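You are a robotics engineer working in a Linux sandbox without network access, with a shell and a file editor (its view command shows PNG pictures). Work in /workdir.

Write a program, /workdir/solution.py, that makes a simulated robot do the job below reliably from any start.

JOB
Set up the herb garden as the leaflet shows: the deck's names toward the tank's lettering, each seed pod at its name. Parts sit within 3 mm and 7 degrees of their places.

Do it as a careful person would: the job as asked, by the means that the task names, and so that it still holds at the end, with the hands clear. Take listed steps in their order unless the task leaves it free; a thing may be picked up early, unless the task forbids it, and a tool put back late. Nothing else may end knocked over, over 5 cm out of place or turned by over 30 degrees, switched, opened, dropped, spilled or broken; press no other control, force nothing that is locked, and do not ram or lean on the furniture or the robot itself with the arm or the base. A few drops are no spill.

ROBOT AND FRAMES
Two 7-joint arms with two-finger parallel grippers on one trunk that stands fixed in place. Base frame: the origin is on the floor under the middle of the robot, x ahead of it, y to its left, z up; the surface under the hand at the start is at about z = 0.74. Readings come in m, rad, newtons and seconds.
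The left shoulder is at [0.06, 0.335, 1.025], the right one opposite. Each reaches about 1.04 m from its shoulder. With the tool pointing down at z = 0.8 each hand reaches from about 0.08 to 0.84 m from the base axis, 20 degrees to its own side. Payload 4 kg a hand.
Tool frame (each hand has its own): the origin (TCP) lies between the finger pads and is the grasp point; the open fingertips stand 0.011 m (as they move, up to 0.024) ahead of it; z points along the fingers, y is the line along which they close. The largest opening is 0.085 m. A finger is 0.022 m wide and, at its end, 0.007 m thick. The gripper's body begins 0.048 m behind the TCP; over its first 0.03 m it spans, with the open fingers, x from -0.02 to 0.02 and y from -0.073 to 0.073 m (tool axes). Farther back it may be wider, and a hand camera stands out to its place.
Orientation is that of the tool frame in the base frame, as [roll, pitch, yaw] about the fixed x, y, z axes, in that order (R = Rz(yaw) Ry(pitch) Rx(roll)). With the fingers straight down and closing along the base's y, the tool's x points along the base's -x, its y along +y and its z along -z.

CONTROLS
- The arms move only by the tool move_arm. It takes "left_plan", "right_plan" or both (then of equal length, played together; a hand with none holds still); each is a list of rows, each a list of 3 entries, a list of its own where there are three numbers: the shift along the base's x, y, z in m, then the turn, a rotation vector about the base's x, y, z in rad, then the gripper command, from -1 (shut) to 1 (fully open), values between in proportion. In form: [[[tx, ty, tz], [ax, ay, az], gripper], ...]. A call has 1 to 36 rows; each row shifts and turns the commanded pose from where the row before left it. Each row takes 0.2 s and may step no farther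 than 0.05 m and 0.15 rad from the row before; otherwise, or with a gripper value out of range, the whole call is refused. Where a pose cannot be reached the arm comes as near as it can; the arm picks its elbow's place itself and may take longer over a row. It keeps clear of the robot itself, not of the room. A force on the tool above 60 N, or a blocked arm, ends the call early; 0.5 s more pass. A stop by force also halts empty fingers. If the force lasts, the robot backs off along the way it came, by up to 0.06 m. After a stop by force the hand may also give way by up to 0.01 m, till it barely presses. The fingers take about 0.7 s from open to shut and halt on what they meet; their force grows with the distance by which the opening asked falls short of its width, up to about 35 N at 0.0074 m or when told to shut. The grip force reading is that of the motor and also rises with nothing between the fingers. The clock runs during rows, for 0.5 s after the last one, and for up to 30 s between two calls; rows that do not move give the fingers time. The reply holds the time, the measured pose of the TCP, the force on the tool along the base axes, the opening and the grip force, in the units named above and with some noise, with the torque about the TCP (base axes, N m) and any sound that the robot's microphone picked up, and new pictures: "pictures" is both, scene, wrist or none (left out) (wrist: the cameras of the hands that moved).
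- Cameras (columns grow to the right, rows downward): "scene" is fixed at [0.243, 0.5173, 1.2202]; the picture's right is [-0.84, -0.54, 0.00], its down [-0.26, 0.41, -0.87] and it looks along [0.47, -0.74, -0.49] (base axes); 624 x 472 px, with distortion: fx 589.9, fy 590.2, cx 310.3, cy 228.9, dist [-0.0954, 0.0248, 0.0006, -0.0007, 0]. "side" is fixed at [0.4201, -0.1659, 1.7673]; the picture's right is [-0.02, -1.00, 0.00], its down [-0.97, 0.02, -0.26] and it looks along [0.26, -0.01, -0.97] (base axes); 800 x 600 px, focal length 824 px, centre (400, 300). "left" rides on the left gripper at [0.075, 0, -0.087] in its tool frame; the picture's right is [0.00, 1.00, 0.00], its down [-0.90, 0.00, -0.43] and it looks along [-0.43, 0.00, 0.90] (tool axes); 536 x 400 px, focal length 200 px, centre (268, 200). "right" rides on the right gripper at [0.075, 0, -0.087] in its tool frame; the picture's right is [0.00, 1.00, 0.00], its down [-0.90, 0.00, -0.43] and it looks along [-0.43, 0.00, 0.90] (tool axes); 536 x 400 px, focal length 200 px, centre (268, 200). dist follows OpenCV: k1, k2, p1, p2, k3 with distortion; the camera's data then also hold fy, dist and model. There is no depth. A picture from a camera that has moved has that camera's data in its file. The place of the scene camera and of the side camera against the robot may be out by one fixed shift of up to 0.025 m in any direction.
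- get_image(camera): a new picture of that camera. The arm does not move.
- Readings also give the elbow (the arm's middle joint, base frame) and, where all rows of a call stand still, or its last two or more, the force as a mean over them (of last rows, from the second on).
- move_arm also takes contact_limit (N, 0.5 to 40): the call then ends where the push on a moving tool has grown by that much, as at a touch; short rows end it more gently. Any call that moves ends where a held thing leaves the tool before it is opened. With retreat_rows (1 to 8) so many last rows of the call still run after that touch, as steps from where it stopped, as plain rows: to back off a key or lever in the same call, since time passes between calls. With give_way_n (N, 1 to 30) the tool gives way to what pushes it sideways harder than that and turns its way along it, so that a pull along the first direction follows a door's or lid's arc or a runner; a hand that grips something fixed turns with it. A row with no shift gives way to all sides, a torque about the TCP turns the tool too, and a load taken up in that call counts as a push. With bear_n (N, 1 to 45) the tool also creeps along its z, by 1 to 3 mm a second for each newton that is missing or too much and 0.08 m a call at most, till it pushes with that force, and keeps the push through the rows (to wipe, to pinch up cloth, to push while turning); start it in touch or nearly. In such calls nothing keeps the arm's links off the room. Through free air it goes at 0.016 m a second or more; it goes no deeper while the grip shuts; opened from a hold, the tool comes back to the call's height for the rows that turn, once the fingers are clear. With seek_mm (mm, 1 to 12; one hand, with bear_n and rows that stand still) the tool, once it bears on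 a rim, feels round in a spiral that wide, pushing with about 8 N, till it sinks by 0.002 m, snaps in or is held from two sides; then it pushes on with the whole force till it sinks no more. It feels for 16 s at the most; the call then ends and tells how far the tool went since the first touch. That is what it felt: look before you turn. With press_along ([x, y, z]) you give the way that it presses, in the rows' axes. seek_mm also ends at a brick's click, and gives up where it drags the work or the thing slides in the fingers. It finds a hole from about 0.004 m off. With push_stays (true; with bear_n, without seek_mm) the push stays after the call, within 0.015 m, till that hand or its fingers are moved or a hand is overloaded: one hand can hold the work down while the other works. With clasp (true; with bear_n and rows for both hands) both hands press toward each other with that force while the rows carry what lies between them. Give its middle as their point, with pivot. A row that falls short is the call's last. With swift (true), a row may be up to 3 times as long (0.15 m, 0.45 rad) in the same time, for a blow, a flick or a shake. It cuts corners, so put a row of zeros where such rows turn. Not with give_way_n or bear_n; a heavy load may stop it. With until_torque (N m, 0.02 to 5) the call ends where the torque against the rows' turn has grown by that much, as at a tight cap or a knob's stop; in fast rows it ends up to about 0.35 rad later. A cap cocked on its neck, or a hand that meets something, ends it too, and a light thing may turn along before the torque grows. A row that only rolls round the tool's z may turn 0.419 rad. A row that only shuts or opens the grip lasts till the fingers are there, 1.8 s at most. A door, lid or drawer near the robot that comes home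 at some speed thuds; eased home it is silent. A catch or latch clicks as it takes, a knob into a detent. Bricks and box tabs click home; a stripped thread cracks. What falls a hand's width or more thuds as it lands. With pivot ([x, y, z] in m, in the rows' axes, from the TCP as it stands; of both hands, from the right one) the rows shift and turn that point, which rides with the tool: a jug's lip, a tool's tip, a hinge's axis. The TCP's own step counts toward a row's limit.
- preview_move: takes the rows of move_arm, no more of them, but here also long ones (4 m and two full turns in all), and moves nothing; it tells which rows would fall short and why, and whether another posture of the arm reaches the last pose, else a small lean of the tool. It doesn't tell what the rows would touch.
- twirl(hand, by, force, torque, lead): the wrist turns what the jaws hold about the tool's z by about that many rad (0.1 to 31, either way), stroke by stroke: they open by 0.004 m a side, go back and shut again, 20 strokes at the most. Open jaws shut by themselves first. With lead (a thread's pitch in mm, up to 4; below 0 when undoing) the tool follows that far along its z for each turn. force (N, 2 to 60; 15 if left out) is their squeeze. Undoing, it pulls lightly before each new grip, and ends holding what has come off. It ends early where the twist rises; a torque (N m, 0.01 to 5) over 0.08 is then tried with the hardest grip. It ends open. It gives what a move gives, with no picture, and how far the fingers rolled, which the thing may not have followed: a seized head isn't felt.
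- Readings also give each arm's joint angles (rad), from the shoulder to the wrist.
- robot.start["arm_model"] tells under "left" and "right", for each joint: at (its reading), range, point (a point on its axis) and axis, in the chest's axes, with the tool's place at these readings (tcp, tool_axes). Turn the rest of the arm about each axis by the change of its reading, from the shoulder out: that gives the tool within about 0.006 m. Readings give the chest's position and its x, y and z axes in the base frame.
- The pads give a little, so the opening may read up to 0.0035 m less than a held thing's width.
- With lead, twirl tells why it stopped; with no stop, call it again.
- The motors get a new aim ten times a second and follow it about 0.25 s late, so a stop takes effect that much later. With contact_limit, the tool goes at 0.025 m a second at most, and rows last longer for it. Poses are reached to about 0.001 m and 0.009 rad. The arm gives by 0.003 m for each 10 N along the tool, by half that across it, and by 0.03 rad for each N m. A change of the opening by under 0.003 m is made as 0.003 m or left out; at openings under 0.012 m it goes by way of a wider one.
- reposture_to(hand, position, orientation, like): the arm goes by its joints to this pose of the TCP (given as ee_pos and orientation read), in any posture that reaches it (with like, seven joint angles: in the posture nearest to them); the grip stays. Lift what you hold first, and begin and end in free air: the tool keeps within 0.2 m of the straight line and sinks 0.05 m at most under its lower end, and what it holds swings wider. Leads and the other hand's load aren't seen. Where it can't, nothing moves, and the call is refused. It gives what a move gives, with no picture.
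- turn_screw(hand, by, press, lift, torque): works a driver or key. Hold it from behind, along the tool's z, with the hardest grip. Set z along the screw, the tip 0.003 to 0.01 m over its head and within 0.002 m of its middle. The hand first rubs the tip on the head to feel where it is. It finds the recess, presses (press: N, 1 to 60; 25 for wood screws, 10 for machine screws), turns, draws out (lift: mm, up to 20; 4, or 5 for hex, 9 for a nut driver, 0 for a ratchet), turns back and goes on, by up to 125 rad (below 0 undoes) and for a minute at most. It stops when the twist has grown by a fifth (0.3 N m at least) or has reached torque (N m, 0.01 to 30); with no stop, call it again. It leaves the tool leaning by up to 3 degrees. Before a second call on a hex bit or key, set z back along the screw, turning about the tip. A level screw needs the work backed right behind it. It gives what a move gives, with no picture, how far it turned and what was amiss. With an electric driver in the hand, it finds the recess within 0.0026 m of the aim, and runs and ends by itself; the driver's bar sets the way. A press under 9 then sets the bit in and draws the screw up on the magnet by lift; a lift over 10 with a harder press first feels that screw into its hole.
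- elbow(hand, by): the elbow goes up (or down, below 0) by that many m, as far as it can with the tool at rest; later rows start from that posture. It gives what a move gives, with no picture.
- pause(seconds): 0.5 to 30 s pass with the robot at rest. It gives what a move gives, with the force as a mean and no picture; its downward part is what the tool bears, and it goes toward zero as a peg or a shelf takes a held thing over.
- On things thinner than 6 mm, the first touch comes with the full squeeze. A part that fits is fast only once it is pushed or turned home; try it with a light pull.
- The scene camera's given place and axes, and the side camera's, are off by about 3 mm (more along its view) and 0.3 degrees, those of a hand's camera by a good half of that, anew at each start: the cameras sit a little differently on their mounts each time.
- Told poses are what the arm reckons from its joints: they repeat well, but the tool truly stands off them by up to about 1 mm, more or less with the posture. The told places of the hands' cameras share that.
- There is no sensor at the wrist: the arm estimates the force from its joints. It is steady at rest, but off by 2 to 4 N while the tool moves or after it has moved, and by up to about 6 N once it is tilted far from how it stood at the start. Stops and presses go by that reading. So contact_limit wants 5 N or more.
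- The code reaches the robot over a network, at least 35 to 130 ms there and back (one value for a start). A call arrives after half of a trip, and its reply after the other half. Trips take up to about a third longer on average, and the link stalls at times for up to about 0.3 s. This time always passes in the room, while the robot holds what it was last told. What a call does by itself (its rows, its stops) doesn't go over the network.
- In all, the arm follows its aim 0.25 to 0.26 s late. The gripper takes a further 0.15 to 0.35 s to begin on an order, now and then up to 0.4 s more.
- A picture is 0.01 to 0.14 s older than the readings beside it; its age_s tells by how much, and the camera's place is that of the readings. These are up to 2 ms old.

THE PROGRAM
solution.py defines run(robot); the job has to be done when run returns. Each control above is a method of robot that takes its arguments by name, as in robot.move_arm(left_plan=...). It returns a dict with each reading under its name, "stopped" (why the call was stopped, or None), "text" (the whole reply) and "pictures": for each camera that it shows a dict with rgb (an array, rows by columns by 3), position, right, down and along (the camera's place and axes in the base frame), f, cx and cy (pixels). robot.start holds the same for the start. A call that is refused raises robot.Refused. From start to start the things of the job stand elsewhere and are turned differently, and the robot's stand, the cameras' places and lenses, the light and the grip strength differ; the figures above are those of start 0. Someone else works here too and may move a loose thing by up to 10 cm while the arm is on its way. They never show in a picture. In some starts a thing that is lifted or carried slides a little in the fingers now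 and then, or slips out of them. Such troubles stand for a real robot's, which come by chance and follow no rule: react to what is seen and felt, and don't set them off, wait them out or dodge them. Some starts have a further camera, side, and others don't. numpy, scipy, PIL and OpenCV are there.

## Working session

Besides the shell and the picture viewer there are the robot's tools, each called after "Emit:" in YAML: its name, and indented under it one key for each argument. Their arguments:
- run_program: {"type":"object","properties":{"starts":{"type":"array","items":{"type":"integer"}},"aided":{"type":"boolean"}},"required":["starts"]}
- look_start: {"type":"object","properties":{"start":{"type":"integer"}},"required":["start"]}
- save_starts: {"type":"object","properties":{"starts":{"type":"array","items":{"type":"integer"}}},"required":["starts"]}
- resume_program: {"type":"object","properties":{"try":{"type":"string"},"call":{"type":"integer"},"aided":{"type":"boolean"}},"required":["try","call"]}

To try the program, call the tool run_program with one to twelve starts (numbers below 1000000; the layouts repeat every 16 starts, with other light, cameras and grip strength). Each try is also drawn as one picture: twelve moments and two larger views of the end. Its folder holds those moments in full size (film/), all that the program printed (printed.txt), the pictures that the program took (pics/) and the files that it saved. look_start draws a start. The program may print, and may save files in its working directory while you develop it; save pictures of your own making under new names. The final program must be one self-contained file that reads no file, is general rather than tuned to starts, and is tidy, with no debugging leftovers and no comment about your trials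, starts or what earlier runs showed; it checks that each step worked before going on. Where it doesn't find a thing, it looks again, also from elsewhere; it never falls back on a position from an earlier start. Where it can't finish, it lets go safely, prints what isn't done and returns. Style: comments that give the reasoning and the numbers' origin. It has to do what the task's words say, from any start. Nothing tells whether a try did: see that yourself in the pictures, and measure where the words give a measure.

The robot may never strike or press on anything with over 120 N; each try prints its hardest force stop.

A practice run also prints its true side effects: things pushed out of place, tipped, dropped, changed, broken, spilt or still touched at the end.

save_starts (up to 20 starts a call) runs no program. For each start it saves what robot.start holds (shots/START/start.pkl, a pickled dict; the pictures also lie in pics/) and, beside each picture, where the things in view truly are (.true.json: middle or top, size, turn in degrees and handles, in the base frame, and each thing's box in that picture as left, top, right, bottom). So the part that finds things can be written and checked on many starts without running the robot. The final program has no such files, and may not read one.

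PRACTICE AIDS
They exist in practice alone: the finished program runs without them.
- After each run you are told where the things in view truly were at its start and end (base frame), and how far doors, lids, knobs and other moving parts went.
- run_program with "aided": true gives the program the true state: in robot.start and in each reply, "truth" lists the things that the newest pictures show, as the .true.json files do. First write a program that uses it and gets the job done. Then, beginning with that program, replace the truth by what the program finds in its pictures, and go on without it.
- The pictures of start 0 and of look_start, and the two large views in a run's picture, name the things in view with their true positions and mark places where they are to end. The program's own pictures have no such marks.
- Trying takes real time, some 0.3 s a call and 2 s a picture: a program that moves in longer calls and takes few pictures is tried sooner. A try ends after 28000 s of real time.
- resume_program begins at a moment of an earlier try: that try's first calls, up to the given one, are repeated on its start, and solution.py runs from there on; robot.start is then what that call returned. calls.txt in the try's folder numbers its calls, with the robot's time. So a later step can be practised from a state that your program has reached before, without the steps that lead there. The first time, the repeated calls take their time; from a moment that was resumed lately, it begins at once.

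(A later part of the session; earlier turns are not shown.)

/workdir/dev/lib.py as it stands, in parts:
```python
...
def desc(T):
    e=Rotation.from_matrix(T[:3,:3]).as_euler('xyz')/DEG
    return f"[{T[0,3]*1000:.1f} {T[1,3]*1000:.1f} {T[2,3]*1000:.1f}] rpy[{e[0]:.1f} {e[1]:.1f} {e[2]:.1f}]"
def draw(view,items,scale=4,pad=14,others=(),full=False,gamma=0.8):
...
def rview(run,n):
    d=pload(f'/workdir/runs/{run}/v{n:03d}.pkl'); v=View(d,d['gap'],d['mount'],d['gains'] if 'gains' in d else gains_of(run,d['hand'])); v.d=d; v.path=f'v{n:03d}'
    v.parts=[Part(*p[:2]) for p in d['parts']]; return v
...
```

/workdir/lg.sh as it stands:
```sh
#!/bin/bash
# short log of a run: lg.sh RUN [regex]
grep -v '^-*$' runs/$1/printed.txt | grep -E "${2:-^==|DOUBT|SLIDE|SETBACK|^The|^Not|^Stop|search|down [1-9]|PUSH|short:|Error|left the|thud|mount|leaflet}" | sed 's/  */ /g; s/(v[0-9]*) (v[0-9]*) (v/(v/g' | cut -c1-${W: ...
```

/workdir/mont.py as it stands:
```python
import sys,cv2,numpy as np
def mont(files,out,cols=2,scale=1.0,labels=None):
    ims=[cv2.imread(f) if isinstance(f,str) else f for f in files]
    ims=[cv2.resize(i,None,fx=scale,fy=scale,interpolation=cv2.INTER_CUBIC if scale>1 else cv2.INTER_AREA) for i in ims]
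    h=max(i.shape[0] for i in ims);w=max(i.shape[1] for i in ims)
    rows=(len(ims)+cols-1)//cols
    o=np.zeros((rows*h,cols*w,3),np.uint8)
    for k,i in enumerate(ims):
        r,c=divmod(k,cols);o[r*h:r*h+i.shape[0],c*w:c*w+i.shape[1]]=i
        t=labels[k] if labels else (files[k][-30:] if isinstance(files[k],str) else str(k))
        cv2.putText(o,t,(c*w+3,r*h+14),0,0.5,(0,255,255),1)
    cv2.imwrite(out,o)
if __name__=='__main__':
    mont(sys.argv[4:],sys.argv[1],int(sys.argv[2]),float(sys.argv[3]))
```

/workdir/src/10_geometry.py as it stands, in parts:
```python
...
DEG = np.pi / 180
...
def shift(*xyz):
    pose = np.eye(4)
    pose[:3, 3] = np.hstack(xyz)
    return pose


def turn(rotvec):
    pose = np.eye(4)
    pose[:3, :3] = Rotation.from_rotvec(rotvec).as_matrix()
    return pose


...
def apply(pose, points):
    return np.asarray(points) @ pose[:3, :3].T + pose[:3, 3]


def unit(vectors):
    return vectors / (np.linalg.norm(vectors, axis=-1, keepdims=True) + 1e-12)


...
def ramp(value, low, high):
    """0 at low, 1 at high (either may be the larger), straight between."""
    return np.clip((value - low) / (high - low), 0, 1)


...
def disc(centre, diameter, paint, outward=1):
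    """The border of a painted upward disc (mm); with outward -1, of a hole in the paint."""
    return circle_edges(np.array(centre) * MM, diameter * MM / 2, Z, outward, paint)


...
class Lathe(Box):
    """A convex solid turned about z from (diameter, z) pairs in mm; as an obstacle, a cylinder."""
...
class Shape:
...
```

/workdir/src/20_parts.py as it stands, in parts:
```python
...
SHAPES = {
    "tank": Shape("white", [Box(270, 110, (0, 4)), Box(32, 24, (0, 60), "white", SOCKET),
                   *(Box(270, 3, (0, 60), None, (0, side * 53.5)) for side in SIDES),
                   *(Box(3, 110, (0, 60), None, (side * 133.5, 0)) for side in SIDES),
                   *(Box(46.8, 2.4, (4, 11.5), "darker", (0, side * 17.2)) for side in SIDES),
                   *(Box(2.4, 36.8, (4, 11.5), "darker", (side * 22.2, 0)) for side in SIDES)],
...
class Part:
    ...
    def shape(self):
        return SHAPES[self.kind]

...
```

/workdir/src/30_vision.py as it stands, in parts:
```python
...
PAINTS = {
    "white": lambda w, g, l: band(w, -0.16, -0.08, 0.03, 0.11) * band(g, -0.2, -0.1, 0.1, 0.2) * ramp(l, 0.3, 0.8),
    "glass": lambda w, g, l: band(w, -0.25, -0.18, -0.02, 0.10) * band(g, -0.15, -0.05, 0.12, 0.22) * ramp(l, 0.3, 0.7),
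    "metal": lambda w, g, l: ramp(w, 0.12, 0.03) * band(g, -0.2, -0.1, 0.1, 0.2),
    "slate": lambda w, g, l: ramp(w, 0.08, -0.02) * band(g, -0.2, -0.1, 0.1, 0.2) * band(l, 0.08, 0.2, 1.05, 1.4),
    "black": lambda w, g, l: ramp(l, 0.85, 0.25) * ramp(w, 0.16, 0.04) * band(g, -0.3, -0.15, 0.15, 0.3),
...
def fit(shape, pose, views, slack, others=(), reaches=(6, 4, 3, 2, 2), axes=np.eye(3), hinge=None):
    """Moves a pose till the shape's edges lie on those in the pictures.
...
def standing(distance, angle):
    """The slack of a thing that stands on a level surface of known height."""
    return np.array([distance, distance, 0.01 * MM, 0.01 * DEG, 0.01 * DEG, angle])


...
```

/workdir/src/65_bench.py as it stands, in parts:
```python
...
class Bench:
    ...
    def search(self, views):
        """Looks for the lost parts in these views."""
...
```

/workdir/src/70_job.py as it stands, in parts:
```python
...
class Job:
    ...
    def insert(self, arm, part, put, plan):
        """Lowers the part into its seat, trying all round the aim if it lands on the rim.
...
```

View /workdir/runs/013_start9/film.png

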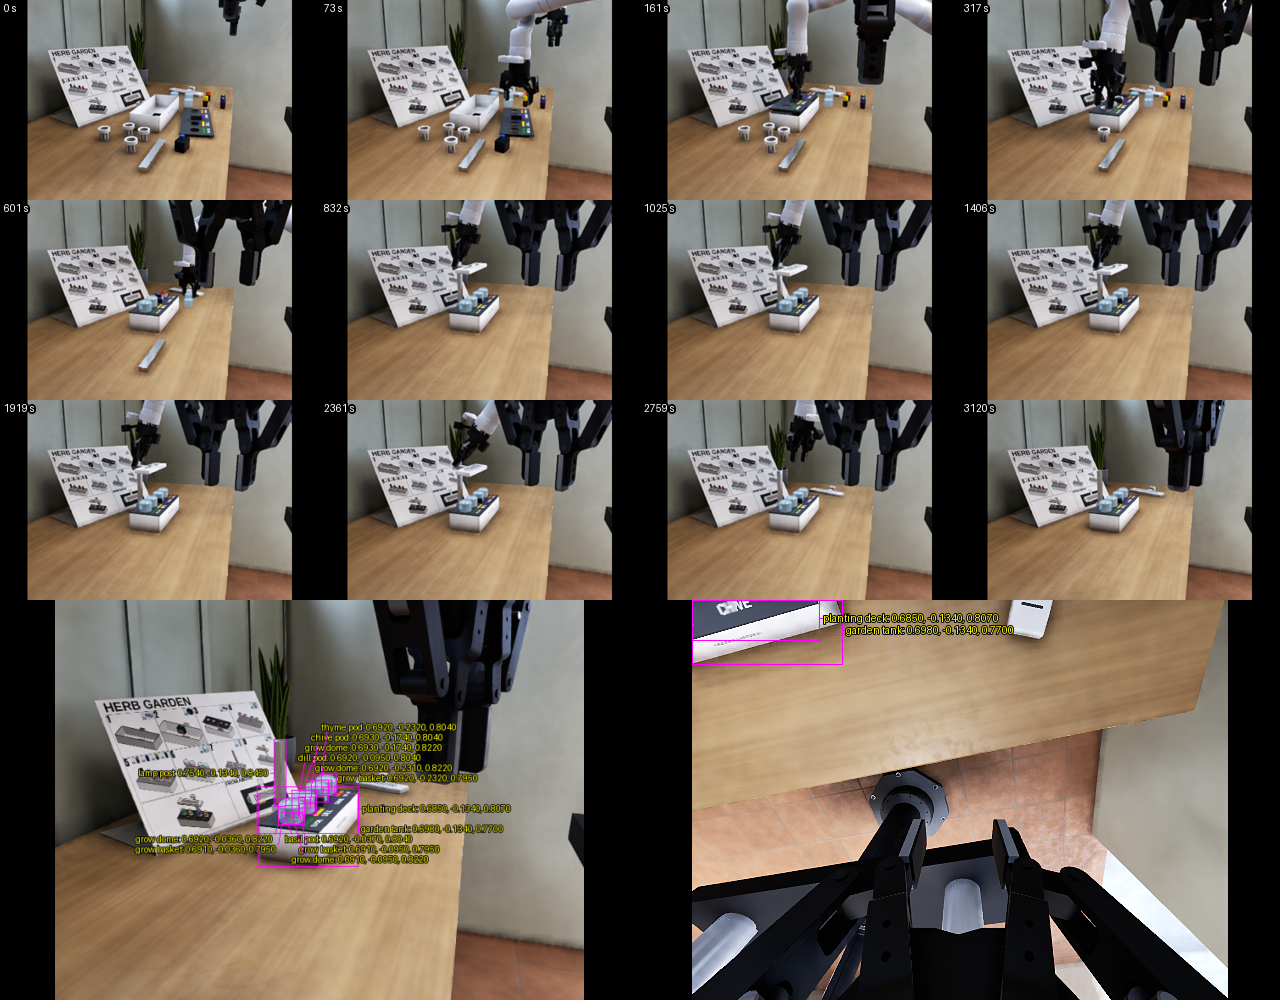

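```bash
cd /workdir && grep -v '^-*$' runs/013_start9/printed.txt | sed 's/  */ /g' | awk '/== post/{f=1} /down 1 /{if(f)exit} f' | cut -c1-170; W=150 ./lg.sh 013_start10 '^==|DOUBT|SLIDE|SETBACK|^The|^Not|^Stop|down [1-9]|short:|Error|left the|thud' | cut -c1-130 | head -60
```

```text
== post left cost 4.4 az 271 lean 45 tw -60 st 0.543 -> az 180 lean -45 tw -130 st 0.663 669.1 [ 0.1 0.2 0.3 1.8 -0.1 1.2 1.3]
 (v101) refit post m0.99 n94 [ 0.1 0.8 -0. ][0. 0. 0.2] <[ 0.3 0.5 -0. ] yaw -178.7/1 tilt 90.0/90 z 0.74>
 (v102) refit post m0.76 n94 [ 0.2 -0.5 -0. ][ 0. 0. -0.1] <[ 0.8 0. -0. ] yaw -178.8/1 tilt 90.0/90 z 0.74>
 gap 0.022 21.6
 (v103) held post m0.73 n73 [-1.1 1.1 0.9][-0.3 -0.5 0.2] <[0.1 0.4 0. ] yaw -178.7/1 tilt 89.5/90 z 0.985> was <[0.8 0.3 0.7] yaw -178.4/1 tilt 90.0/90 z 0.985>
 (v104) held post m0.97 n74 [ 0.5 -0.3 3.5][ 0.1 -0.7 -0. ] <[ 1.4 0.3 -0.7] yaw 89.9/-90 tilt 0.6/0 z 0.866> was <[0.2 0.5 2.2] yaw 89.9/-90 tilt 0.1/0 z 0.866>
 refit deck m0.99 n50 [ 0.2 -0.4 -0. ][-0. 0. 0.4] <[ 0.6 -0.8 0.5] yaw -89.6/-90 tilt 0.0/0 z 0.793>
 refit tank m1.00 n46 [0.4 0.4 0. ][-0. -0. 0.1] <[ 1. -1.2 -0. ] yaw -89.5/-90 tilt 0.0/0 z 0.74>
 (v105) held post m0.95 n74 [ 0.6 -0.4 3.3][ 0.1 -0.6 -0.1] <[ 1.1 0.4 -1. ] yaw 90.4/-90 tilt 0.5/0 z 0.805> was <[0.1 0.6 1.8] yaw 90.4/-90 tilt 0.2/0 z 0.805>
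 refit deck m0.88 n47 [-0.5 -0.3 -0. ][-0. 0. -0.1] <[ 0.4 -0.7 0.5] yaw -89.6/-90 tilt 0.0/0 z 0.793>
 refit tank m0.86 n28 [-0.1 0.2 0. ][-0. -0. 0.2] <[ 0.3 -1.2 -0. ] yaw -89.4/-90 tilt 0.0/0 z 0.74>
 down 0 short 0 [-0.1 -0.3 1.5][-0.1 -0.4 -0.1] <[0.3 0.4 0.1] yaw 90.6/-89 tilt 0.0/0 z 0.765>
 (v106) refit post m0.82 n79 [ 1.2 0.2 -0. ][-0. 0. 0.2] <[ 1.6 -0.5 0. ] yaw 90.9/-89 tilt 0.0/0 z 0.765>
 (v107) (v108) (v109) search post m0.86 n76 seated <[ 1. -1. -1.2] yaw -91.3/-89 tilt 0.4/0 z 0.765>
 options 14
== hood right cost 1.9 az 249 lean 18 tw -100 st 0.644 -> az 1 lean 18 tw -30 st 0.659 728.5 [-0.2 0.5 -0.5 1.7 0. 0.4 0.4]
 (v110) refit hood m0.99 n279 [0.5 0.3 0. ][ 0. -0. 0.] [639.2 -612.8 740.0 | 0.0 -0.0 159.5]
 (v111) refit hood m0.94 n123 [ 0.1 -0. 0. ][-0. -0. -0.1] [639.3 -612.9 740.0 | 0.0 -0.0 159.4]
 gap 0.0316 21.8
 (v112) held hood m0.97 n69 [-0.1 -0. -0.4][-0. -0.5 0.2] [639.1 -612.5 820.6 | -0.4 0.3 159.3] was [639.0 -612.6 820.2 | 0.1 0.3 159.5]
 (v113) held hood m0.79 n70 [-0.1 -0.1 -0.4][-0. -0.4 0.1] [753.5 -133.2 945.5 | -0.6 0.1 -89.0] was [753.7 -133.3 945.2 | -0.2 0.1 -88.9]
 refit deck m0.55 n109 [ 8.6 0.4 -0. ][ 0. 0. -0.6] <[ 9. -0.1 0.5] yaw -90.0/-90 tilt 0.0/0 z 0.793>
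 (v114) held hood m0.67 n72 [-0.3 -0.1 -0.2][-0. -0.3 0.1] [762.0 -135.2 932.4 | -0.4 0.6 -90.0] was [762.4 -135.3 932.3 | -0.1 0.6 -89.9]
 refit deck m0.67 n87 [ 1.5 -0.2 -0. ][-0. 0. 0.] <[10.5 -0.3 0.5] yaw -90.0/-90 tilt 0.0/0 z 0.793>
 ! right 764.3 TOUCH7 []
 ! right 767.1 TOUCH7 []
 down 0 short 0 [ 0.9 -0.1 23.7][-0. -0. 0.1] [764.6 -135.5 901.4 | 0.0 0.2 -89.9]
 ! right 770.7 TOUCH7 []
 ! right 773.6 TOUCH8 []
== pump right cost 0.8 az 18 lean 6 tw -35 st 0.544 -> az 354 lean 6 tw -36 st 0.637 86.9 [-0.2 0.2 -0. 1.8 0. 1.2 -0.1]
== deck right cost 0.3 az 0 lean 0 tw -35 st 0.480 -> az 354 lean 0 tw -37 st 0.674 140.8 [ 0.1 1. -0.7 1. 0.8 1.3 1.9]
== basket left cost 3.7 az 330 lean 18 tw 8 st 0.678 -> az 309 lean 18 tw -5 st 0.679 179.7 [-0.1 0.2 0.1 1.8 -0. 1.2 0.2]
== basket right cost 3.8 az 30 lean 18 tw -20 st 0.684 -> az 70 lean 18 tw 36 st 0.636 222.0 [-0.4 0.2 -0.2 1.8 0. 1.2 0.4]
== basket right cost 3.2 az 45 lean 12 tw -8 st 0.672 -> az 69 lean 12 tw 42 st 0.632 261.9 [-0.1 1. -0.6 1. 0.3 1. 0.8]
== basket right cost 2.8 az 90 lean 6 tw 42 st 0.673 -> az 69 lean 6 tw 47 st 0.636 302.9 [-0.1 1. -0.6 1. 0.3 1.1 0.9]
== basil right cost 3.0 az 60 lean 12 tw 63 st 0.495 -> az 69 lean 12 tw 31 st 0.677 343.4 [-0.1 1. -0.5 1. 0.4 1.2 0.9]
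== dill right cost 2.7 az 30 lean 6 tw 9 st 0.509 -> az 55 lean 6 tw 21 st 0.669 385.0 [ 0.2 1.1 -0.6 0.8 0.4 1.2 0.7]
== chive right cost 2.6 az 15 lean 0 tw 12 st 0.500 -> az 69 lean 0 tw 42 st 0.668 423.1 [ 0.1 1. -0.4 0.8 0.3 1.3 0.5]
== thyme right cost 2.5 az 60 lean 0 tw 47 st 0.466 -> az 69 lean 0 tw 47 st 0.652 464.3 [ 0. 1. -0.5 0.8 0.4 1.4 0.8]
== dome right cost 0.9 az 45 lean 12 tw 32 st 0.669 -> az 69 lean 12 tw 31 st 0.677 506.5 [-0.1 1. -0.5 0.9 0.4 1.3 0.9]
== dome right cost 0.6 az 45 lean 6 tw 38 st 0.633 -> az 70 lean 6 tw 36 st 0.675 545.8 [ 0.2 1.1 -0.5 0.7 0.3 1.3 0.7]
== dome right cost 0.5 az 60 lean -0 tw 48 st 0.552 -> az 84 lean 0 tw 57 st 0.668 587.9 [ 0.1 1. -0.5 0.7 0.3 1.3 0.8]
== dome right cost 0.4 az 60 lean -0 tw 57 st 0.549 -> az 84 lean 0 tw 62 st 0.652 630.5 [ 0. 1. -0.5 0.8 0.5 1.4 1.1]
== post left cost 4.6 az 267 lean 38 tw -63 st 0.518 -> az 174 lean -52 tw -135 st 0.652 673.0 [-0.3 0.2 -0.2 1.8 0. 1.2 1. ]
== hood right cost 1.7 az 282 lean 18 tw -67 st 0.595 -> az 354 lean 19 tw -35 st 0.663 734.6 [-0.1 0.5 -0.2 1.7 -0.3 0.4 0.7]
 down 1 short 0 [-0.5 0.2 24.9][ 0. -0.4 0.2] [774.8 -163.2 900.2 | 0.9 0.3 -95.9]
 down 2 short 0 [ 0.2 -1.8 24.9][-0.1 -0.1 0.2] [774.8 -163.2 900.2 | 0.9 0.3 -95.9]
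 down 3 short 0 [ 1.4 0.7 25. ][ 0.1 -0.6 0.1] [774.8 -163.2 900.2 | 0.9 0.3 -95.9]
 down 4 short 0 [-0.6 -0. 24.9][-0.3 -0.2 -0.3] [774.8 -163.2 900.2 | 0.9 0.3 -95.9]
 down 5 short 0 [ 1.1 -0.7 24.8][-0.1 -0.1 0.3] [774.8 -163.2 900.2 | 0.9 0.3 -95.9]
 down 6 short 0 [-0.1 1.2 25. ][ 0.2 -0.5 0.4] [774.8 -163.2 900.2 | 0.9 0.3 -95.9]
 down 7 short 0 [-0.2 -1.7 25.1][-0.1 -0.2 -0.2] [774.8 -163.2 900.2 | 0.9 0.3 -95.9]
 down 8 short 0 [ 2.2 0.8 25.2][-0.1 -0.2 0.2] [774.8 -163.2 900.2 | 0.9 0.3 -95.9]
 down 9 short 0 [-1.7 -0.1 25.1][-0.3 -0.5 -0.2] [774.8 -163.2 900.2 | 0.9 0.3 -95.9]
 down 10 short 0 [ 1.7 -2.2 24.9][-0.1 -0.1 0.2] [774.8 -163.2 900.2 | 0.9 0.3 -95.9]
 down 11 short 0 [ 0.9 2.4 24.9][-0.3 -0.1 0.2] [774.8 -163.2 900.2 | 0.9 0.3 -95.9]
 down 12 short 0 [-1.6 -0.8 25.1][ 0.1 -0.7 -0.3] [774.8 -163.2 900.2 | 0.9 0.3 -95.9]
 down 13 short 0 [ 3. -0. 25.][-0.2 -0.8 0.1] [774.8 -163.2 900.2 | 0.9 0.3 -95.9]
 down 14 short 0 [-1.7 1.6 25.1][ 0.2 -0.5 0.2] [774.8 -163.2 900.2 | 0.9 0.3 -95.9]
 down 15 short 0 [-0.1 -2.5 25.1][ 0. -0.5 0.3] [774.8 -163.2 900.2 | 0.9 0.3 -95.9]
 down 16 short 0 [ 2.3 1.2 24.9][ 0.1 -0.1 -0.3] [774.8 -163.2 900.2 | 0.9 0.3 -95.9]
 down 17 short 0 [-2.5 -0.3 25. ][-0.1 -0.2 -0.2] [774.8 -163.2 900.2 | 0.9 0.3 -95.9]
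 down 18 short 0 [ 2.2 -2.3 24.7][-0.1 0.2 -0.3] [774.8 -163.2 900.2 | 0.9 0.3 -95.9]
 down 19 short 0 [ 0.4 2.6 25. ][-0.1 0. -0.1] [774.8 -163.2 900.2 | 0.9 0.3 -95.9]
 down 20 short 0 [-1.1 -2.2 24.8][-0.2 0.2 -0.2] [774.8 -163.2 900.2 | 0.9 0.3 -95.9]
 down 21 short 0 [ 3.6 0.6 25. ][-0. 0.1 -0.1] [774.8 -163.2 900.2 | 0.9 0.3 -95.9]
 down 22 short 0 [-1.8 2.5 25.1][ 0.1 -0.4 -0.1] [774.8 -163.2 900.2 | 0.9 0.3 -95.9]
 down 23 short 0 [ 2.1 -3.4 25. ][ 0.3 0.2 -0.1] [774.8 -163.2 900.2 | 0.9 0.3 -95.9]
 down 24 short 0 [ 1.5 2.2 24.9][-0. -0.7 -0. ] [774.8 -163.2 900.2 | 0.9 0.3 -95.9]
 down 25 short 0 [-2.8 -1. 25. ][-0.2 -0. -0.1] [774.8 -163.2 900.2 | 0.9 0.3 -95.9]
 down 26 short 0 [ 3.5 -2.2 25. ][0.1 0. 0.4] [774.8 -163.2 900.2 | 0.9 0.3 -95.9]
 down 27 short 0 [-1.2 3.4 24.9][-0.5 0.2 0.4] [774.8 -163.2 900.2 | 0.9 0.3 -95.9]
 down 28 short 0 [-1. -3.8 25. ][ 0.1 -0.5 -0.1] [774.8 -163.2 900.2 | 0.9 0.3 -95.9]
 down 29 short 0 [ 3.3 1.7 25.1][-0.4 -0.5 -0. ] [774.8 -163.2 900.2 | 0.9 0.3 -95.9]
 down 30 short 0 [-3.1 1. 24.9][ 0. -0.3 0. ] [774.8 -163.2 900.2 | 0.9 0.3 -95.9]
 down 31 short 0 [ 3.1 -3.3 25.1][-0.1 -0.1 -0.1] [774.8 -163.2 900.2 | 0.9 0.3 -95.9]
 down 32 short 0 [ 0.9 3.2 25. ][0.2 0. 0. ] [774.8 -163.2 900.2 | 0.9 0.3 -95.9]
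 down 33 short 0 [-2.8 -2.3 25.1][-0.3 0. 0. ] [774.8 -163.2 900.2 | 0.9 0.3 -95.9]
 down 34 short 0 [ 4.2 -0.5 24.9][-0.2 -0.2 0.3] [774.8 -163.2 900.2 | 0.9 0.3 -95.9]
 down 35 short 0 [-2.3 2.5 25. ][-0.4 -0.3 0.2] [774.8 -163.2 900.2 | 0.9 0.3 -95.9]
 down 36 short 0 [ 0. -3.9 24.9][-0.1 0. -0.1] [774.8 -163.2 900.2 | 0.9 0.3 -95.9]
 down 37 short 0 [ 2.8 2.7 25.2][ 0.2 -0.1 -0. ] [774.8 -163.2 900.2 | 0.9 0.3 -95.9]
 down 38 short 0 [-2.6 -0.7 25.1][ 0.1 -0.5 0. ] [774.8 -163.2 900.2 | 0.9 0.3 -95.9]
 down 39 short 0 [ 3.8 -3. 25.3][-0. -0.7 0.1] [774.8 -163.2 900.2 | 0.9 0.3 -95.9]
The hood: it doesn't go in.
 SETBACK [773.2 -162.7 931.6 | 0.6 0.4 -95.8]
== hood right cost 2.2 az 102 lean -18 tw 113 st 0.595 -> az 174 lean -19 tw 145 st 0.670 1166.0 [-0.5 0.8 -0.3 1.2 0.4 1. 2.2]
The hood: the garden has been moved.
 SETBACK [775.2 -161.6 951.2 | 1.0 0.5 -96.0]
```

```bash
cd /workdir && cat > /tmp/a2.py <<'E'
import sys; sys.path.insert(0,'/workdir/dev')
from lib import *
os.chdir('/workdir')
v=rview('013_start9',113); deck=[p for p in v.parts if p.kind=='deck'][0]
hood=[p for p in v.parts if p.kind=='hood'][0]
v2=rview('013_start9',112)
hood.pose=shift(.7535,-.1332,.9455)@turn(-89*DEG*Z)
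oth=[p for p in v.parts if p is not deck]
ims=[]
for R in ((4,3,2,2),(9,7,5,4,3,2,2)):
    f=fit(deck.shape,deck.pose,[v],standing(.006,.1),oth,R); print(desc(f.pose),f.match,f.count)
    ims.append(draw(v,[(deck.shape,f.pose)],scale=3,others=oth,pad=30))
mont(ims,'v/m.png',1,1.0,['narrow','wide'])
E
python /tmp/a2.py
```

```text
[684.8 -135.1 793.0] rpy[0.0 -0.0 -90.0] 0.7199461270523488 89.0
[694.0 -135.1 793.0] rpy[0.0 -0.0 -90.0] 0.5479049534894007 109.0
```

View /workdir/v/m.png

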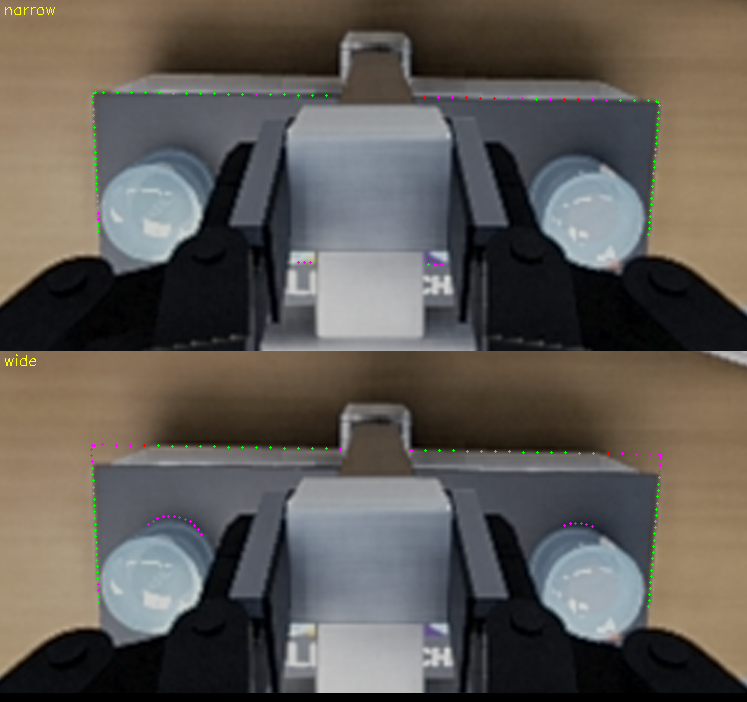

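```bash
cd /workdir && for s in 11 12 13 14 15 24; do echo "--- $s"; W=140 ./lg.sh 013_start$s '^== post|DOUBT|SLIDE|SETBACK|^The|^Not|^Stop|down [1-9]|short:|Error|left the|thud|search (pump|deck|bask|dome|basil|dill|chive|thyme|tank).*seated'; done; cat runs/013_start*/printed.txt | grep -E 'refit' | sed 's/.*refit //' | awk '{k=$1; m=substr($2,2)+0; n[k]++; if(m<0.6)l[k]++; if(m<0.8)h[k]++} END{for(k in n)print k,n[k],"<.8:",h[k]+0,"<.6:",l[k]+0}'
```

```text
--- 11
 (v022) search pump m0.82 n68 seated <[ 0.2 -0.1 -1. ] yaw -98.8/-97 tilt 2.5/0 z 0.744>
 (v097) held dome m0.67 n23 [-1.7 0.2 0.1][-0. 0.1 0. ] <[ 0.5 0.6 -0.9] yaw 75.1/-92 tilt 0.5/0 z 0.863> was SLIDE tool [-2.5 -0.2 -0.8] ti
 (v098) held dome m1.00 n23 [-2. 0.1 0.2][-0. -0.4 0. ] <[ 0. 0.7 -0.3] yaw 83.1/-84 tilt 0.4/0 z 0.863> was SLIDE tool [-2.6 0.2 -0.1] tilt
 (v099) held dome m0.94 n23 [-1.9 0.1 0.1][ 0. -0.2 0. ] <[ 0.7 0.8 -0.9] yaw 83.0/-84 tilt 0.2/0 z 0.821> was SLIDE tool [-2.7 -0.5 -0.8] t
== post left cost 4.7 az 276 lean 38 tw -50 st 0.478 -> az 173 lean -52 tw -135 st 0.654 676.3 [-0.1 0.2 0.2 1.8 -0. 1.2 1. ]
The garden is set up.
--- 12
The pump: it isn't between the fingers.
 SETBACK <[-48.5 -78.2 -0.5] yaw -71.1/-64 tilt 0.0/0 z 0.74>
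== post left cost 4.6 az 81 lean -45 tw 108 st 0.598 -> az 343 lean 45 tw 34 st 0.636 687.7 [ 0.2 0.2 0.5 1.8 -0.1 1.2 1.1]
The post: it isn't between the fingers.
 SETBACK <[-0.8 -0.5 0. ] yaw -9.7/-9 tilt 90.0/90 z 0.74>
== post right cost 4.6 az 80 lean 45 tw 27 st 0.539 -> az 163 lean -45 tw 133 st 0.533 724.8 [-1. 0.3 -1. 1.7 0.3 1.2 0.6]
 down 1 short 0 [ 0. 0.9 -0.3][-0.2 -0.2 0.1] <[-0.9 -0.2 -0. ] yaw 72.8/73 tilt 0.2/180 z 0.765>
The garden is set up.
--- 13
 (v022) search pump m0.71 n69 seated <[-1.2 -0.6 0.7] yaw -97.0/-95 tilt 2.6/0 z 0.744>
== post left cost 4.5 az 283 lean 45 tw -48 st 0.468 -> az 175 lean -45 tw -133 st 0.642 709.0 [-0.1 0.2 0.1 1.8 -0. 1.2 1.4]
The garden is set up.
--- 14
== post left cost 4.6 az 285 lean 38 tw -44 st 0.406 -> az 190 lean -52 tw -121 st 0.678 682.4 [ 0. 0.2 0.2 1.8 -0. 1.2 1.1]
The garden is set up.
--- 15
== post left cost 4.4 az 272 lean 45 tw -56 st 0.528 -> az 182 lean -45 tw -127 st 0.665 658.8 [ 0.2 0.2 0.5 1.8 -0.1 1.2 1.4]
The garden is set up.
--- 24
The basket: it isn't between the fingers.
 SETBACK <[-56.7 62.1 0.1] yaw 75.0/-111 tilt 0.0/0 z 0.74>
 (v051) held basket m0.79 n58 [-1.9 0. 0.3][-0. -1.9 -0. ] <[-1.6 -0.1 0.4] yaw 165.1/-112 tilt 1.9/0 z 0.844> was SLIDE tool [-2.7 0.5 0.8]
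 (v052) held basket m0.80 n58 [-1.8 0.2 0.1][-0.1 -1.8 0. ] <[-1.4 1.6 0.4] yaw 134.0/-143 tilt 1.5/0 z 0.844> was SLIDE tool [-3.2 0. 0.8] 
 (v053) held basket m0.80 n58 [-1.9 0.1 0.4][-0. -1.7 0. ] <[-0.6 1.2 -0.2] yaw 133.5/-144 tilt 1.6/0 z 0.811> was SLIDE tool [-2.6 -0.3 0.3
== post right cost 5.0 az 279 lean -45 tw -133 st 0.526 -> az 14 lean 45 tw -16 st 0.504 680.7 [-0.1 1.1 -0.8 0.8 0.8 1.5 1.6]
The post: it isn't between the fingers.
 SETBACK <[-0.9 1. -0. ] yaw -170.7/9 tilt 90.0/90 z 0.74>
== post right cost 4.8 az 279 lean -45 tw -133 st 0.527 -> az 14 lean 45 tw -16 st 0.504 722.0 [-0.8 0.2 -0.8 1.7 0.2 1.2 -0.3]
The post: it isn't between the fingers.
 SETBACK <[-1. 0.7 -0. ] yaw -171.1/9 tilt 90.0/90 z 0.74>
== post right cost 6.3 az 99 lean 45 tw 47 st 0.527 -> az 194 lean -45 tw 164 st 0.504 757.6 [-0.7 0.2 -0.7 1.8 0.2 1.2 -0.2]
The garden is set up.
basil 24 <.8: 3 <.6: 0
basket 226 <.8: 56 <.6: 20
thyme 24 <.8: 0 <.6: 0
tank 48 <.8: 0 <.6: 0
pump 26 <.8: 15 <.6: 10
deck 260 <.8: 34 <.6: 12
hood 39 <.8: 7 <.6: 6
dome 96 <.8: 2 <.6: 0
chive 24 <.8: 4 <.6: 0
post 30 <.8: 6 <.6: 0
dill 24 <.8: 1 <.6: 0
```

```bash
cd /workdir && grep -h -E 'refit (pump|post)' runs/013_start{11,12,13,24}/printed.txt | sed 's/  */ /g' | cut -c1-110; grep -h -E 'refit (basket|dome)' runs/013_start*/printed.txt | sed 's/  */ /g' | python3 -c "
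import sys,re,numpy as np
R={}
for l in sys.stdin:
    m=re.search(r'(\(v\d+\))? ?refit (\w+) m([\d.]+) n(\d+).*<\[(.*?)\] yaw.* z ([\d.]+)>',l)
    if m:
        e=np.array(m[5].split(),float); R.setdefault((m[2],bool(m[1]),m[6]=='0.74'),[]).append((float(m[3]),int(m[4]),np.hypot(*e[:2])))
for k,v in R.items():
    v=np.array(v); print(k,len(v),'m',np.percentile(v[:,0],[0,10,50]),'n',np.percentile(v[:,1],[0,50]),'err',np.percentile(v[:,2],[50,90,100]).round(1))
"
```

```text
 (v014) refit pump m0.58 n75 [-0.5 1.1 0. ][ 0. -0. -0.1] <[-0.2 0.9 -0.5] yaw -74.8/-75 tilt 0.0/0 z 0.74>
 (v015) refit pump m0.85 n73 [ 0.4 -0.2 -0. ][ 0. 0. -0.3] <[ 0.2 0.7 -0.5] yaw -75.1/-75 tilt 0.0/0 z 0.74>
 (v019) refit pump m0.38 n75 [ 3.6 -0.2 -0. ][ 0. -0. -0.1] <[ 4.5 0.1 -0.5] yaw -97.2/-97 tilt 0.0/0 z 0.744>
 (v101) refit post m0.88 n94 [-0.7 -1. -0. ][ 0. 0. -0.1] <[-0.4 -1.9 -0. ] yaw -174.6/6 tilt 90.0/90 z 0.74>
 (v102) refit post m0.83 n94 [ 0.3 0.5 -0. ][0. 0. 0.1] <[-0.3 -1.3 -0. ] yaw -174.5/6 tilt 90.0/90 z 0.74>
 (v106) refit post m0.86 n79 [ 0.8 -0.4 -0. ][-0. 0. 0.1] <[ 3. -1.1 0. ] yaw 82.9/-97 tilt 0.0/0 z 0.765>
 (v014) refit pump m0.81 n76 [0. 0.3 0. ][-0. 0. 0.4] <[-0.5 0.8 -0.5] yaw -71.1/-71 tilt 0.0/0 z 0.74>
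 (v015) refit pump m0.00 n73 [0. 0. 0.][0. 0. 0.] <[-48.5 -78.2 -0.5] yaw -71.1/-64 tilt 0.0/0 z 0.74>
 (v019) refit pump m0.96 n76 [-0. -0.7 0. ][-0. -0. -0.4] <[-0.2 -0. -0.5] yaw -64.0/-64 tilt 0.0/0 z 0.74>
 (v020) refit pump m0.91 n76 [-0.4 -0.2 0. ][ 0. -0. 0.4] <[-0.6 -0.2 -0.5] yaw -63.6/-64 tilt 0.0/0 z 0.74>
 (v024) refit pump m0.74 n65 [ 0.5 0.2 -0. ][0. 0. 0.1] <[-0.3 -0.3 -0.5] yaw -107.2/-107 tilt 0.0/0 z 0.744>
 (v103) refit post m1.00 n94 [-0.5 -0.7 -0. ][ 0. -0. -0.3] <[-0.8 -0.5 0. ] yaw -9.7/-9 tilt 90.0/90 z 0.74>
 (v104) refit post m0.95 n13 [0.7 3.3 0. ][-0. 0. 0.1] <[-0.2 2.8 -0. ] yaw -9.6/-9 tilt 90.0/90 z 0.74>
 (v108) refit post m1.00 n94 [ 0.2 0.4 -0. ][-0. 0. 0.1] <[-0.4 0.9 -0. ] yaw -9.4/-9 tilt 90.0/90 z 0.74>
 (v109) refit post m0.94 n94 [ 0.2 -0.6 -0. ][-0. 0. 0.1] <[-0.1 0.3 -0. ] yaw -9.4/-9 tilt 90.0/90 z 0.74>
 (v113) refit post m0.72 n79 [ 1.1 -0. -0. ][-0. 0. 0.1] <[ 2.1 -0.5 -0. ] yaw 72.9/73 tilt 0.0/180 z 0.765>
 (v014) refit pump m0.76 n74 [0. 1. 0.][-0. -0. 0.3] <[-0.5 -0.4 -0.5] yaw -71.3/-71 tilt 0.0/0 z 0.74>
 (v015) refit pump m0.87 n70 [-0.6 0. 0. ][ 0. -0. -0.6] <[-1.1 -0.3 -0.5] yaw -71.9/-71 tilt 0.0/0 z 0.74>
 (v019) refit pump m0.47 n74 [ 5. -0.7 -0. ][-0. -0. -0.1] <[ 3.7 -0.7 -0.5] yaw -94.9/-95 tilt 0.0/0 z 0.744>
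 (v101) refit post m1.00 n94 [ 0.6 0.7 -0. ][ 0. 0. -0.2] <[ 0.1 -0.2 -0. ] yaw -167.5/13 tilt 90.0/90 z 0.74>
 (v102) refit post m0.97 n94 [ 0.2 0.3 -0. ][0. 0. 0.2] <[ 0. 0.1 -0. ] yaw -167.3/13 tilt 90.0/90 z 0.74>
 (v106) refit post m0.73 n79 [2. 0. 0.][-0. 0. -0.] <[ 1.9 -0.9 0. ] yaw 84.7/-95 tilt 0.0/0 z 0.765>
 (v014) refit pump m0.52 n75 [-0.1 -0.2 0. ][-0. -0. 0.7] <[-0.6 0.2 -0.5] yaw -94.6/-95 tilt 0.0/0 z 0.74>
 (v015) refit pump m0.84 n74 [-0. -0.1 0. ][-0. -0. -0.5] <[-0.6 0.1 -0.5] yaw -95.1/-95 tilt 0.0/0 z 0.74>
 (v019) refit pump m0.57 n66 [ 0.3 -0.1 0. ][-0. 0. -0.3] <[ 0.1 0.3 -0.5] yaw -76.5/-76 tilt 0.0/0 z 0.744>
 (v103) refit post m0.92 n94 [-1.1 0.6 -0. ][-0. -0. 0.5] <[-0.9 1. -0. ] yaw -170.7/9 tilt 90.0/90 z 0.74>
 (v104) refit post m0.66 n13 [ 0.2 -1.6 0. ][0. 0. 0.] <[-0.6 -0.6 -0. ] yaw -170.7/9 tilt 90.0/90 z 0.74>
 (v108) refit post m0.97 n94 [-0.8 -0.3 -0. ][-0. -0. 0.1] <[-1. 0.7 -0. ] yaw -171.1/9 tilt 90.0/90 z 0.74>
 (v109) refit post m0.82 n11 [ 0.3 -1.6 0. ][0. 0. 0.2] <[-0.5 -0.8 -0. ] yaw -170.9/9 tilt 90.0/90 z 0.74>
 (v113) refit post m0.95 n94 [-0.8 0.2 -0. ][-0. -0. 0.1] <[-1. 1. -0.] yaw 9.0/9 tilt 90.0/90 z 0.74>
 (v114) refit post m0.76 n94 [ 0.7 0.2 -0. ][-0. -0. -0.1] <[-0.5 1.2 -0. ] yaw 8.8/9 tilt 90.0/90 z 0.74>
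 (v118) refit post m0.81 n79 [ 1.3 -0. -0. ][-0. -0. 0.1] <[ 0.6 0.5 -0. ] yaw 104.0/104 tilt 0.0/180 z 0.765>
('basket', True, True) 66 m [0.    0.855 0.96 ] n [72. 72.] err [ 0.9  1.4 84.1]
('basket', True, False) 32 m [0.78  0.921 0.98 ] n [72. 72.] err [0.6 1.5 1.8]
('basket', False, False) 128 m [0.   0.   0.84] n [ 0. 43.] err [0.9 1.7 2.6]
('dome', True, True) 64 m [0.89 0.97 1.  ] n [36. 36.] err [0.6 1.2 1.8]
('dome', True, False) 32 m [0.78  0.882 1.   ] n [36. 36.] err [0.9 1.1 1.4]
```

```bash
cd /workdir && grep -E -B4 'SLIDE' runs/013_start11/printed.txt | sed 's/  */ /g' | cut -c1-130 | head -5;  grep -E -B4 'SLIDE' runs/013_start24/printed.txt | sed 's/  */ /g' | cut -c1-130 | head -5
cat > /tmp/a3.py <<'E'
import sys; sys.path.insert(0,'/workdir/dev')
from lib import *
os.chdir('/workdir')
ims=[];L=[]
for a in sys.argv[2:]:
    run,n,kind=a.split(':'); v=rview(run,int(n))
    P=v.parts+[Part(*p) for p in v.d['lost']]
    part=min([p for p in P if p.kind==kind],key=lambda p:np.linalg.norm((p.middle-v.tool[:3,3])[:2]))
    oth=[p for p in v.parts if p is not part]
    f=fit(part.shape,part.pose,[v],standing(.003,.05),oth,(4,3,2,2))
    im=draw(v,[(part.shape,f.pose)],scale=6,others=oth,pad=12); s=400/max(im.shape[:2]); ims.append(cv2.resize(im,None,fx=s,fy=s,interpolation=cv2.INTER_AREA)); L.append(f"{a} {f.match:.2f} {f.count:.0f}")
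mont(ims,'v/m.png',int(sys.argv[1]),1.0,L)
E
```

```text
== dome right cost 0.4 az 75 lean 0 tw 63 st 0.558 -> az 83 lean 0 tw 62 st 0.642 633.8 [-0. 1. -0.6 0.9 0.5 1.4 1. ]
 (v095) refit dome m1.00 n36 [ 0.5 -0. -0. ][ 0. -0. -0.] <[0.8 1.5 0.5] yaw 75.0/-92 tilt 0.0/0 z 0.74>
 (v096) refit dome m1.00 n36 [-0.1 0.2 -0. ][-0. 0. 0.] <[0.7 1.7 0.5] yaw 75.0/-92 tilt 0.0/0 z 0.74>
 gap 0.0427 6.8
 (v097) held dome m0.67 n23 [-1.7 0.2 0.1][-0. 0.1 0. ] <[ 0.5 0.6 -0.9] yaw 75.1/-92 tilt 0.5/0 z 0.863> was SLIDE tool [-2.5 -0.
== basket right cost 3.1 az 165 lean -12 tw 116 st 0.673 -> az 134 lean -12 tw 112 st 0.646 323.1 [-0.3 1.2 -1. 0.9 0.6 1.3 1.2]
 (v049) refit basket m0.91 n72 [-1.3 -0. 0. ][-0. -0. 0.] <[-1.2 0.4 0.1] yaw 165.0/-112 tilt 0.0/0 z 0.74>
 (v050) refit basket m0.73 n72 [-1.1 0.2 -0. ][0. 0. 0.] <[-2.3 0.6 0.1] yaw 165.0/-112 tilt 0.0/0 z 0.74>
 gap 0.0364 24.2
 (v051) held basket m0.79 n58 [-1.9 0. 0.3][-0. -1.9 -0. ] <[-1.6 -0.1 0.4] yaw 165.1/-112 tilt 1.9/0 z 0.844> was SLIDE tool [-2.
```

```bash
cd /workdir && python /tmp/a3.py 4 013_start11:14:pump 013_start11:19:pump 013_start13:19:pump 013_start24:14:pump 013_start24:50:basket 012_start8:49:basket 013_start11:96:dome 013_start12:104:post
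```

```text
(no output)
```

View /workdir/v/m.png

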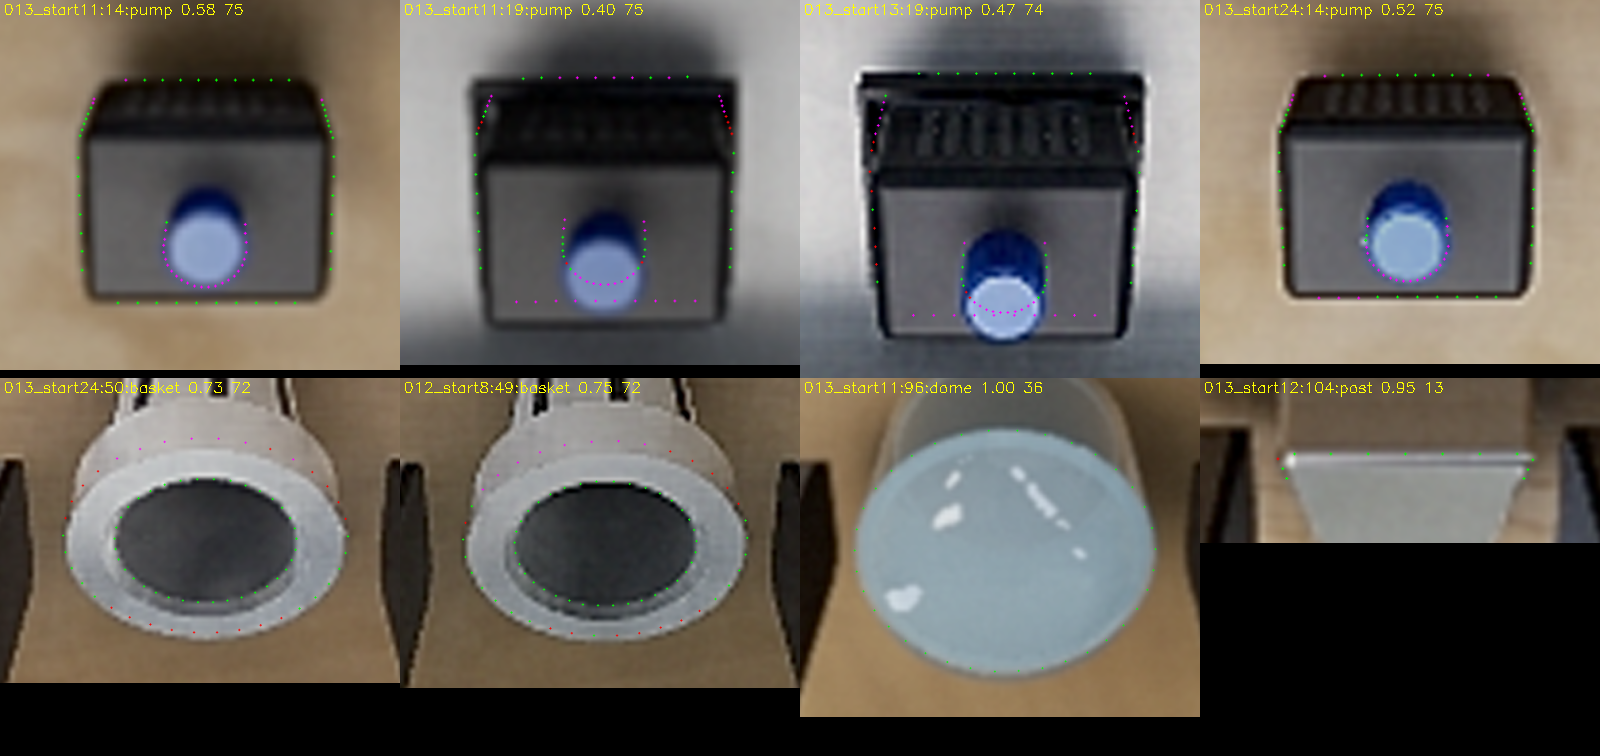

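```bash
cd /workdir && cat > dev/cases.py <<'E'
# collect (view, part, others, truth) cases from aided runs
from lib import *
import re
def tkind(t):
    n=t['name'].split(); return n[0] if n[1]=='pod' else 'hood' if t['name']=='grow lamp' else n[1]
def cases(runs,kind,pat='refit'):
    for run in runs:
        for l in open(f'/workdir/runs/{run}/printed.txt'):
            m=re.search(r'\(v(\d+)\) +'+pat+' '+kind+' ',l)
            if not m: continue
            v=rview(run,int(m[1])); P=v.parts+[Part(*p) for p in v.d['lost']]
            part=min([p for p in P if p.kind==kind],key=lambda p:np.linalg.norm((p.middle-v.tool[:3,3])[:2]))
            T=[t for t in v.d['truth'] or [] if tkind(t)==kind]
            if not T: continue
            t=min(T,key=lambda t:np.linalg.norm(part.middle-t['centre']))
            if np.linalg.norm(part.middle-t['centre'])>0.01 and pat=='refit': continue
            v.name=f"{run}:{int(m[1])}:{kind}"
            yield v,part,[p for p in v.parts if p is not part],t
RUNS=sorted(os.path.basename(r) for r in glob.glob('/workdir/runs/01[23]_*'))
def mid(kind,pose):
    c=SHAPES[kind].corners; return apply(pose,(c.min(0)+c.max(0))/2)
E
cat > /tmp/a4.py <<'E'
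import sys; sys.path.insert(0,'/workdir/dev')
from cases import *
C=list(cases(RUNS,'basket'))[::2]
print(len(C))
for z,d in ((38.2,24),(37,24),(36,24),(35,24),(34,24),(36,23.5),(35,23.5),(35,24.5),(36,24.5),(34,24.5)):
    sh=Shape("white", SHAPES['basket'].solids,[disc((0, 0, 38.2), 37.4, "paler"), disc((0, 0, z), d, "darker")])
    if z<38: sh=Shape("white",[Lathe([(37.4, 28), (37.4, z)]),SHAPES['basket'].solids[1]],sh.marks)
    R=[]
    for v,p,o,t in C:
        f=fit(sh,p.pose,[v],standing(.003,.05),o,(4,3,2,2)); e=mid('basket',f.pose)-t['centre']; x=unit(v.tool[:2,0])
        R.append((f.match,e[:2]@x*1000,np.hypot(*e[:2])*1000,np.arcsin(v.tool[2,0])/DEG))
    R=np.array(R); print(z,d,'m',np.percentile(R[:,0],[0,10,50]).round(2),'along x',R[:,1].mean().round(2),R[:,1].std().round(2),'slope',np.polyfit(R[:,3],R[:,1],1).round(3),'max',R[:,2].max().round(1))
C=list(cases(RUNS,'pump'))
for name,fn in (('old',PAINTS['blue']),('a',lambda w,g,l: ramp(w,-0.05,-0.16)*ramp(g,-0.35,-0.2)*ramp(l,0.2,0.4)),('b',lambda w,g,l: ramp(w*np.minimum(l,1.2),-0.04,-0.14)*ramp(g,-0.35,-0.2))):
    PAINTS['blue']=fn; R=[]
    for v,p,o,t in C:
        v.maps={}
        f=fit(p.shape,p.pose,[v],standing(.002,.03),o,(4,3,2,2)); e=mid('pump',f.pose)-t['centre']
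        R.append((f.match,np.hypot(*e[:2])*1000))
    R=np.array(R); print(name,R[:,0].round(2),R[:,1].round(1))
E
python /tmp/a4.py
```

```text
61
38.2 24 m [0.75 0.87 0.98] along x 0.37 0.79 slope [-0.05   1.189] max 3.4
37 24 m [0.75 0.92 0.98] along x 0.12 0.69 slope [-0.029  0.599] max 2.2
36 24 m [0.77 0.92 0.98] along x -0.02 0.64 slope [-0.019  0.296] max 1.8
35 24 m [0.68 0.85 0.97] along x -0.1 0.6 slope [-0.01   0.061] max 1.9
34 24 m [0.55 0.74 0.92] along x -0.15 0.6 slope [-0.002 -0.115] max 1.9
36 23.5 m [0.57 0.84 0.96] along x 0.1 0.65 slope [-0.021  0.441] max 1.8
35 23.5 m [0.63 0.75 0.92] along x 0.05 0.61 slope [-0.014  0.28 ] max 1.8
35 24.5 m [0.67 0.92 0.98] along x -0.18 0.61 slope [-0.005 -0.088] max 2.0
36 24.5 m [0.76 0.93 0.99] along x -0.01 0.65 slope [-0.017  0.264] max 1.8
34 24.5 m [0.6  0.75 0.96] along x -0.3 0.59 slope [ 0.004 -0.366] max 2.0
old [0.66 0.89 0.4  0.58 0.82 0.57 0.57 0.79 0.34 0.58 0.85 0.4  0.8  0.96 0.91 0.74 0.79 0.88 0.47 0.89 0.91 0.72 0.87 0.84 0.65 0.52 0.87 0.55 0.59 0.85 0.45] [1.5 1.2 1.5 1.4 1.2 0.5 0.3 0.2 5.3 0.9 0.7 4.5 0.9 0.2 0.6 0.4 0.7 1.1 3.7 1.3 1.4 1.1 1.7 1.4 1.3 0.6 0.6 0.3 1.3 1.1 4.2]
a [0.87 0.88 0.57 0.76 0.84 0.53 0.71 0.78 0.6  0.84 0.87 0.57 0.8  0.82 0.91 0.66 0.82 0.88 0.59 0.85 0.91 0.7  0.78 0.81 0.63 0.76 0.86 0.7  0.75 0.81 0.6 ] [1.6 1.2 1.5 1.3 1.2 0.5 0.4 0.2 1.2 1.  0.7 1.1 0.9 0.3 0.6 0.4 0.7 1.1 0.4 1.3 1.4 1.  1.6 1.4 1.3 0.4 0.6 0.3 1.3 1.1 1.6]
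b [0.94 0.89 0.66 0.83 0.87 0.58 0.78 0.82 0.57 0.84 0.88 0.58 0.81 0.96 0.91 0.74 0.84 0.88 0.65 0.89 0.92 0.72 0.87 0.87 0.64 0.77 0.88 0.7  0.82 0.87 0.62] [1.6 1.2 2.  1.1 1.2 0.5 0.6 0.2 1.2 1.  0.7 1.2 0.9 0.2 0.6 0.4 0.7 1.1 0.6 1.3 1.4 1.1 1.7 1.4 1.3 0.4 0.6 0.2 1.3 1.1 1.7]
```

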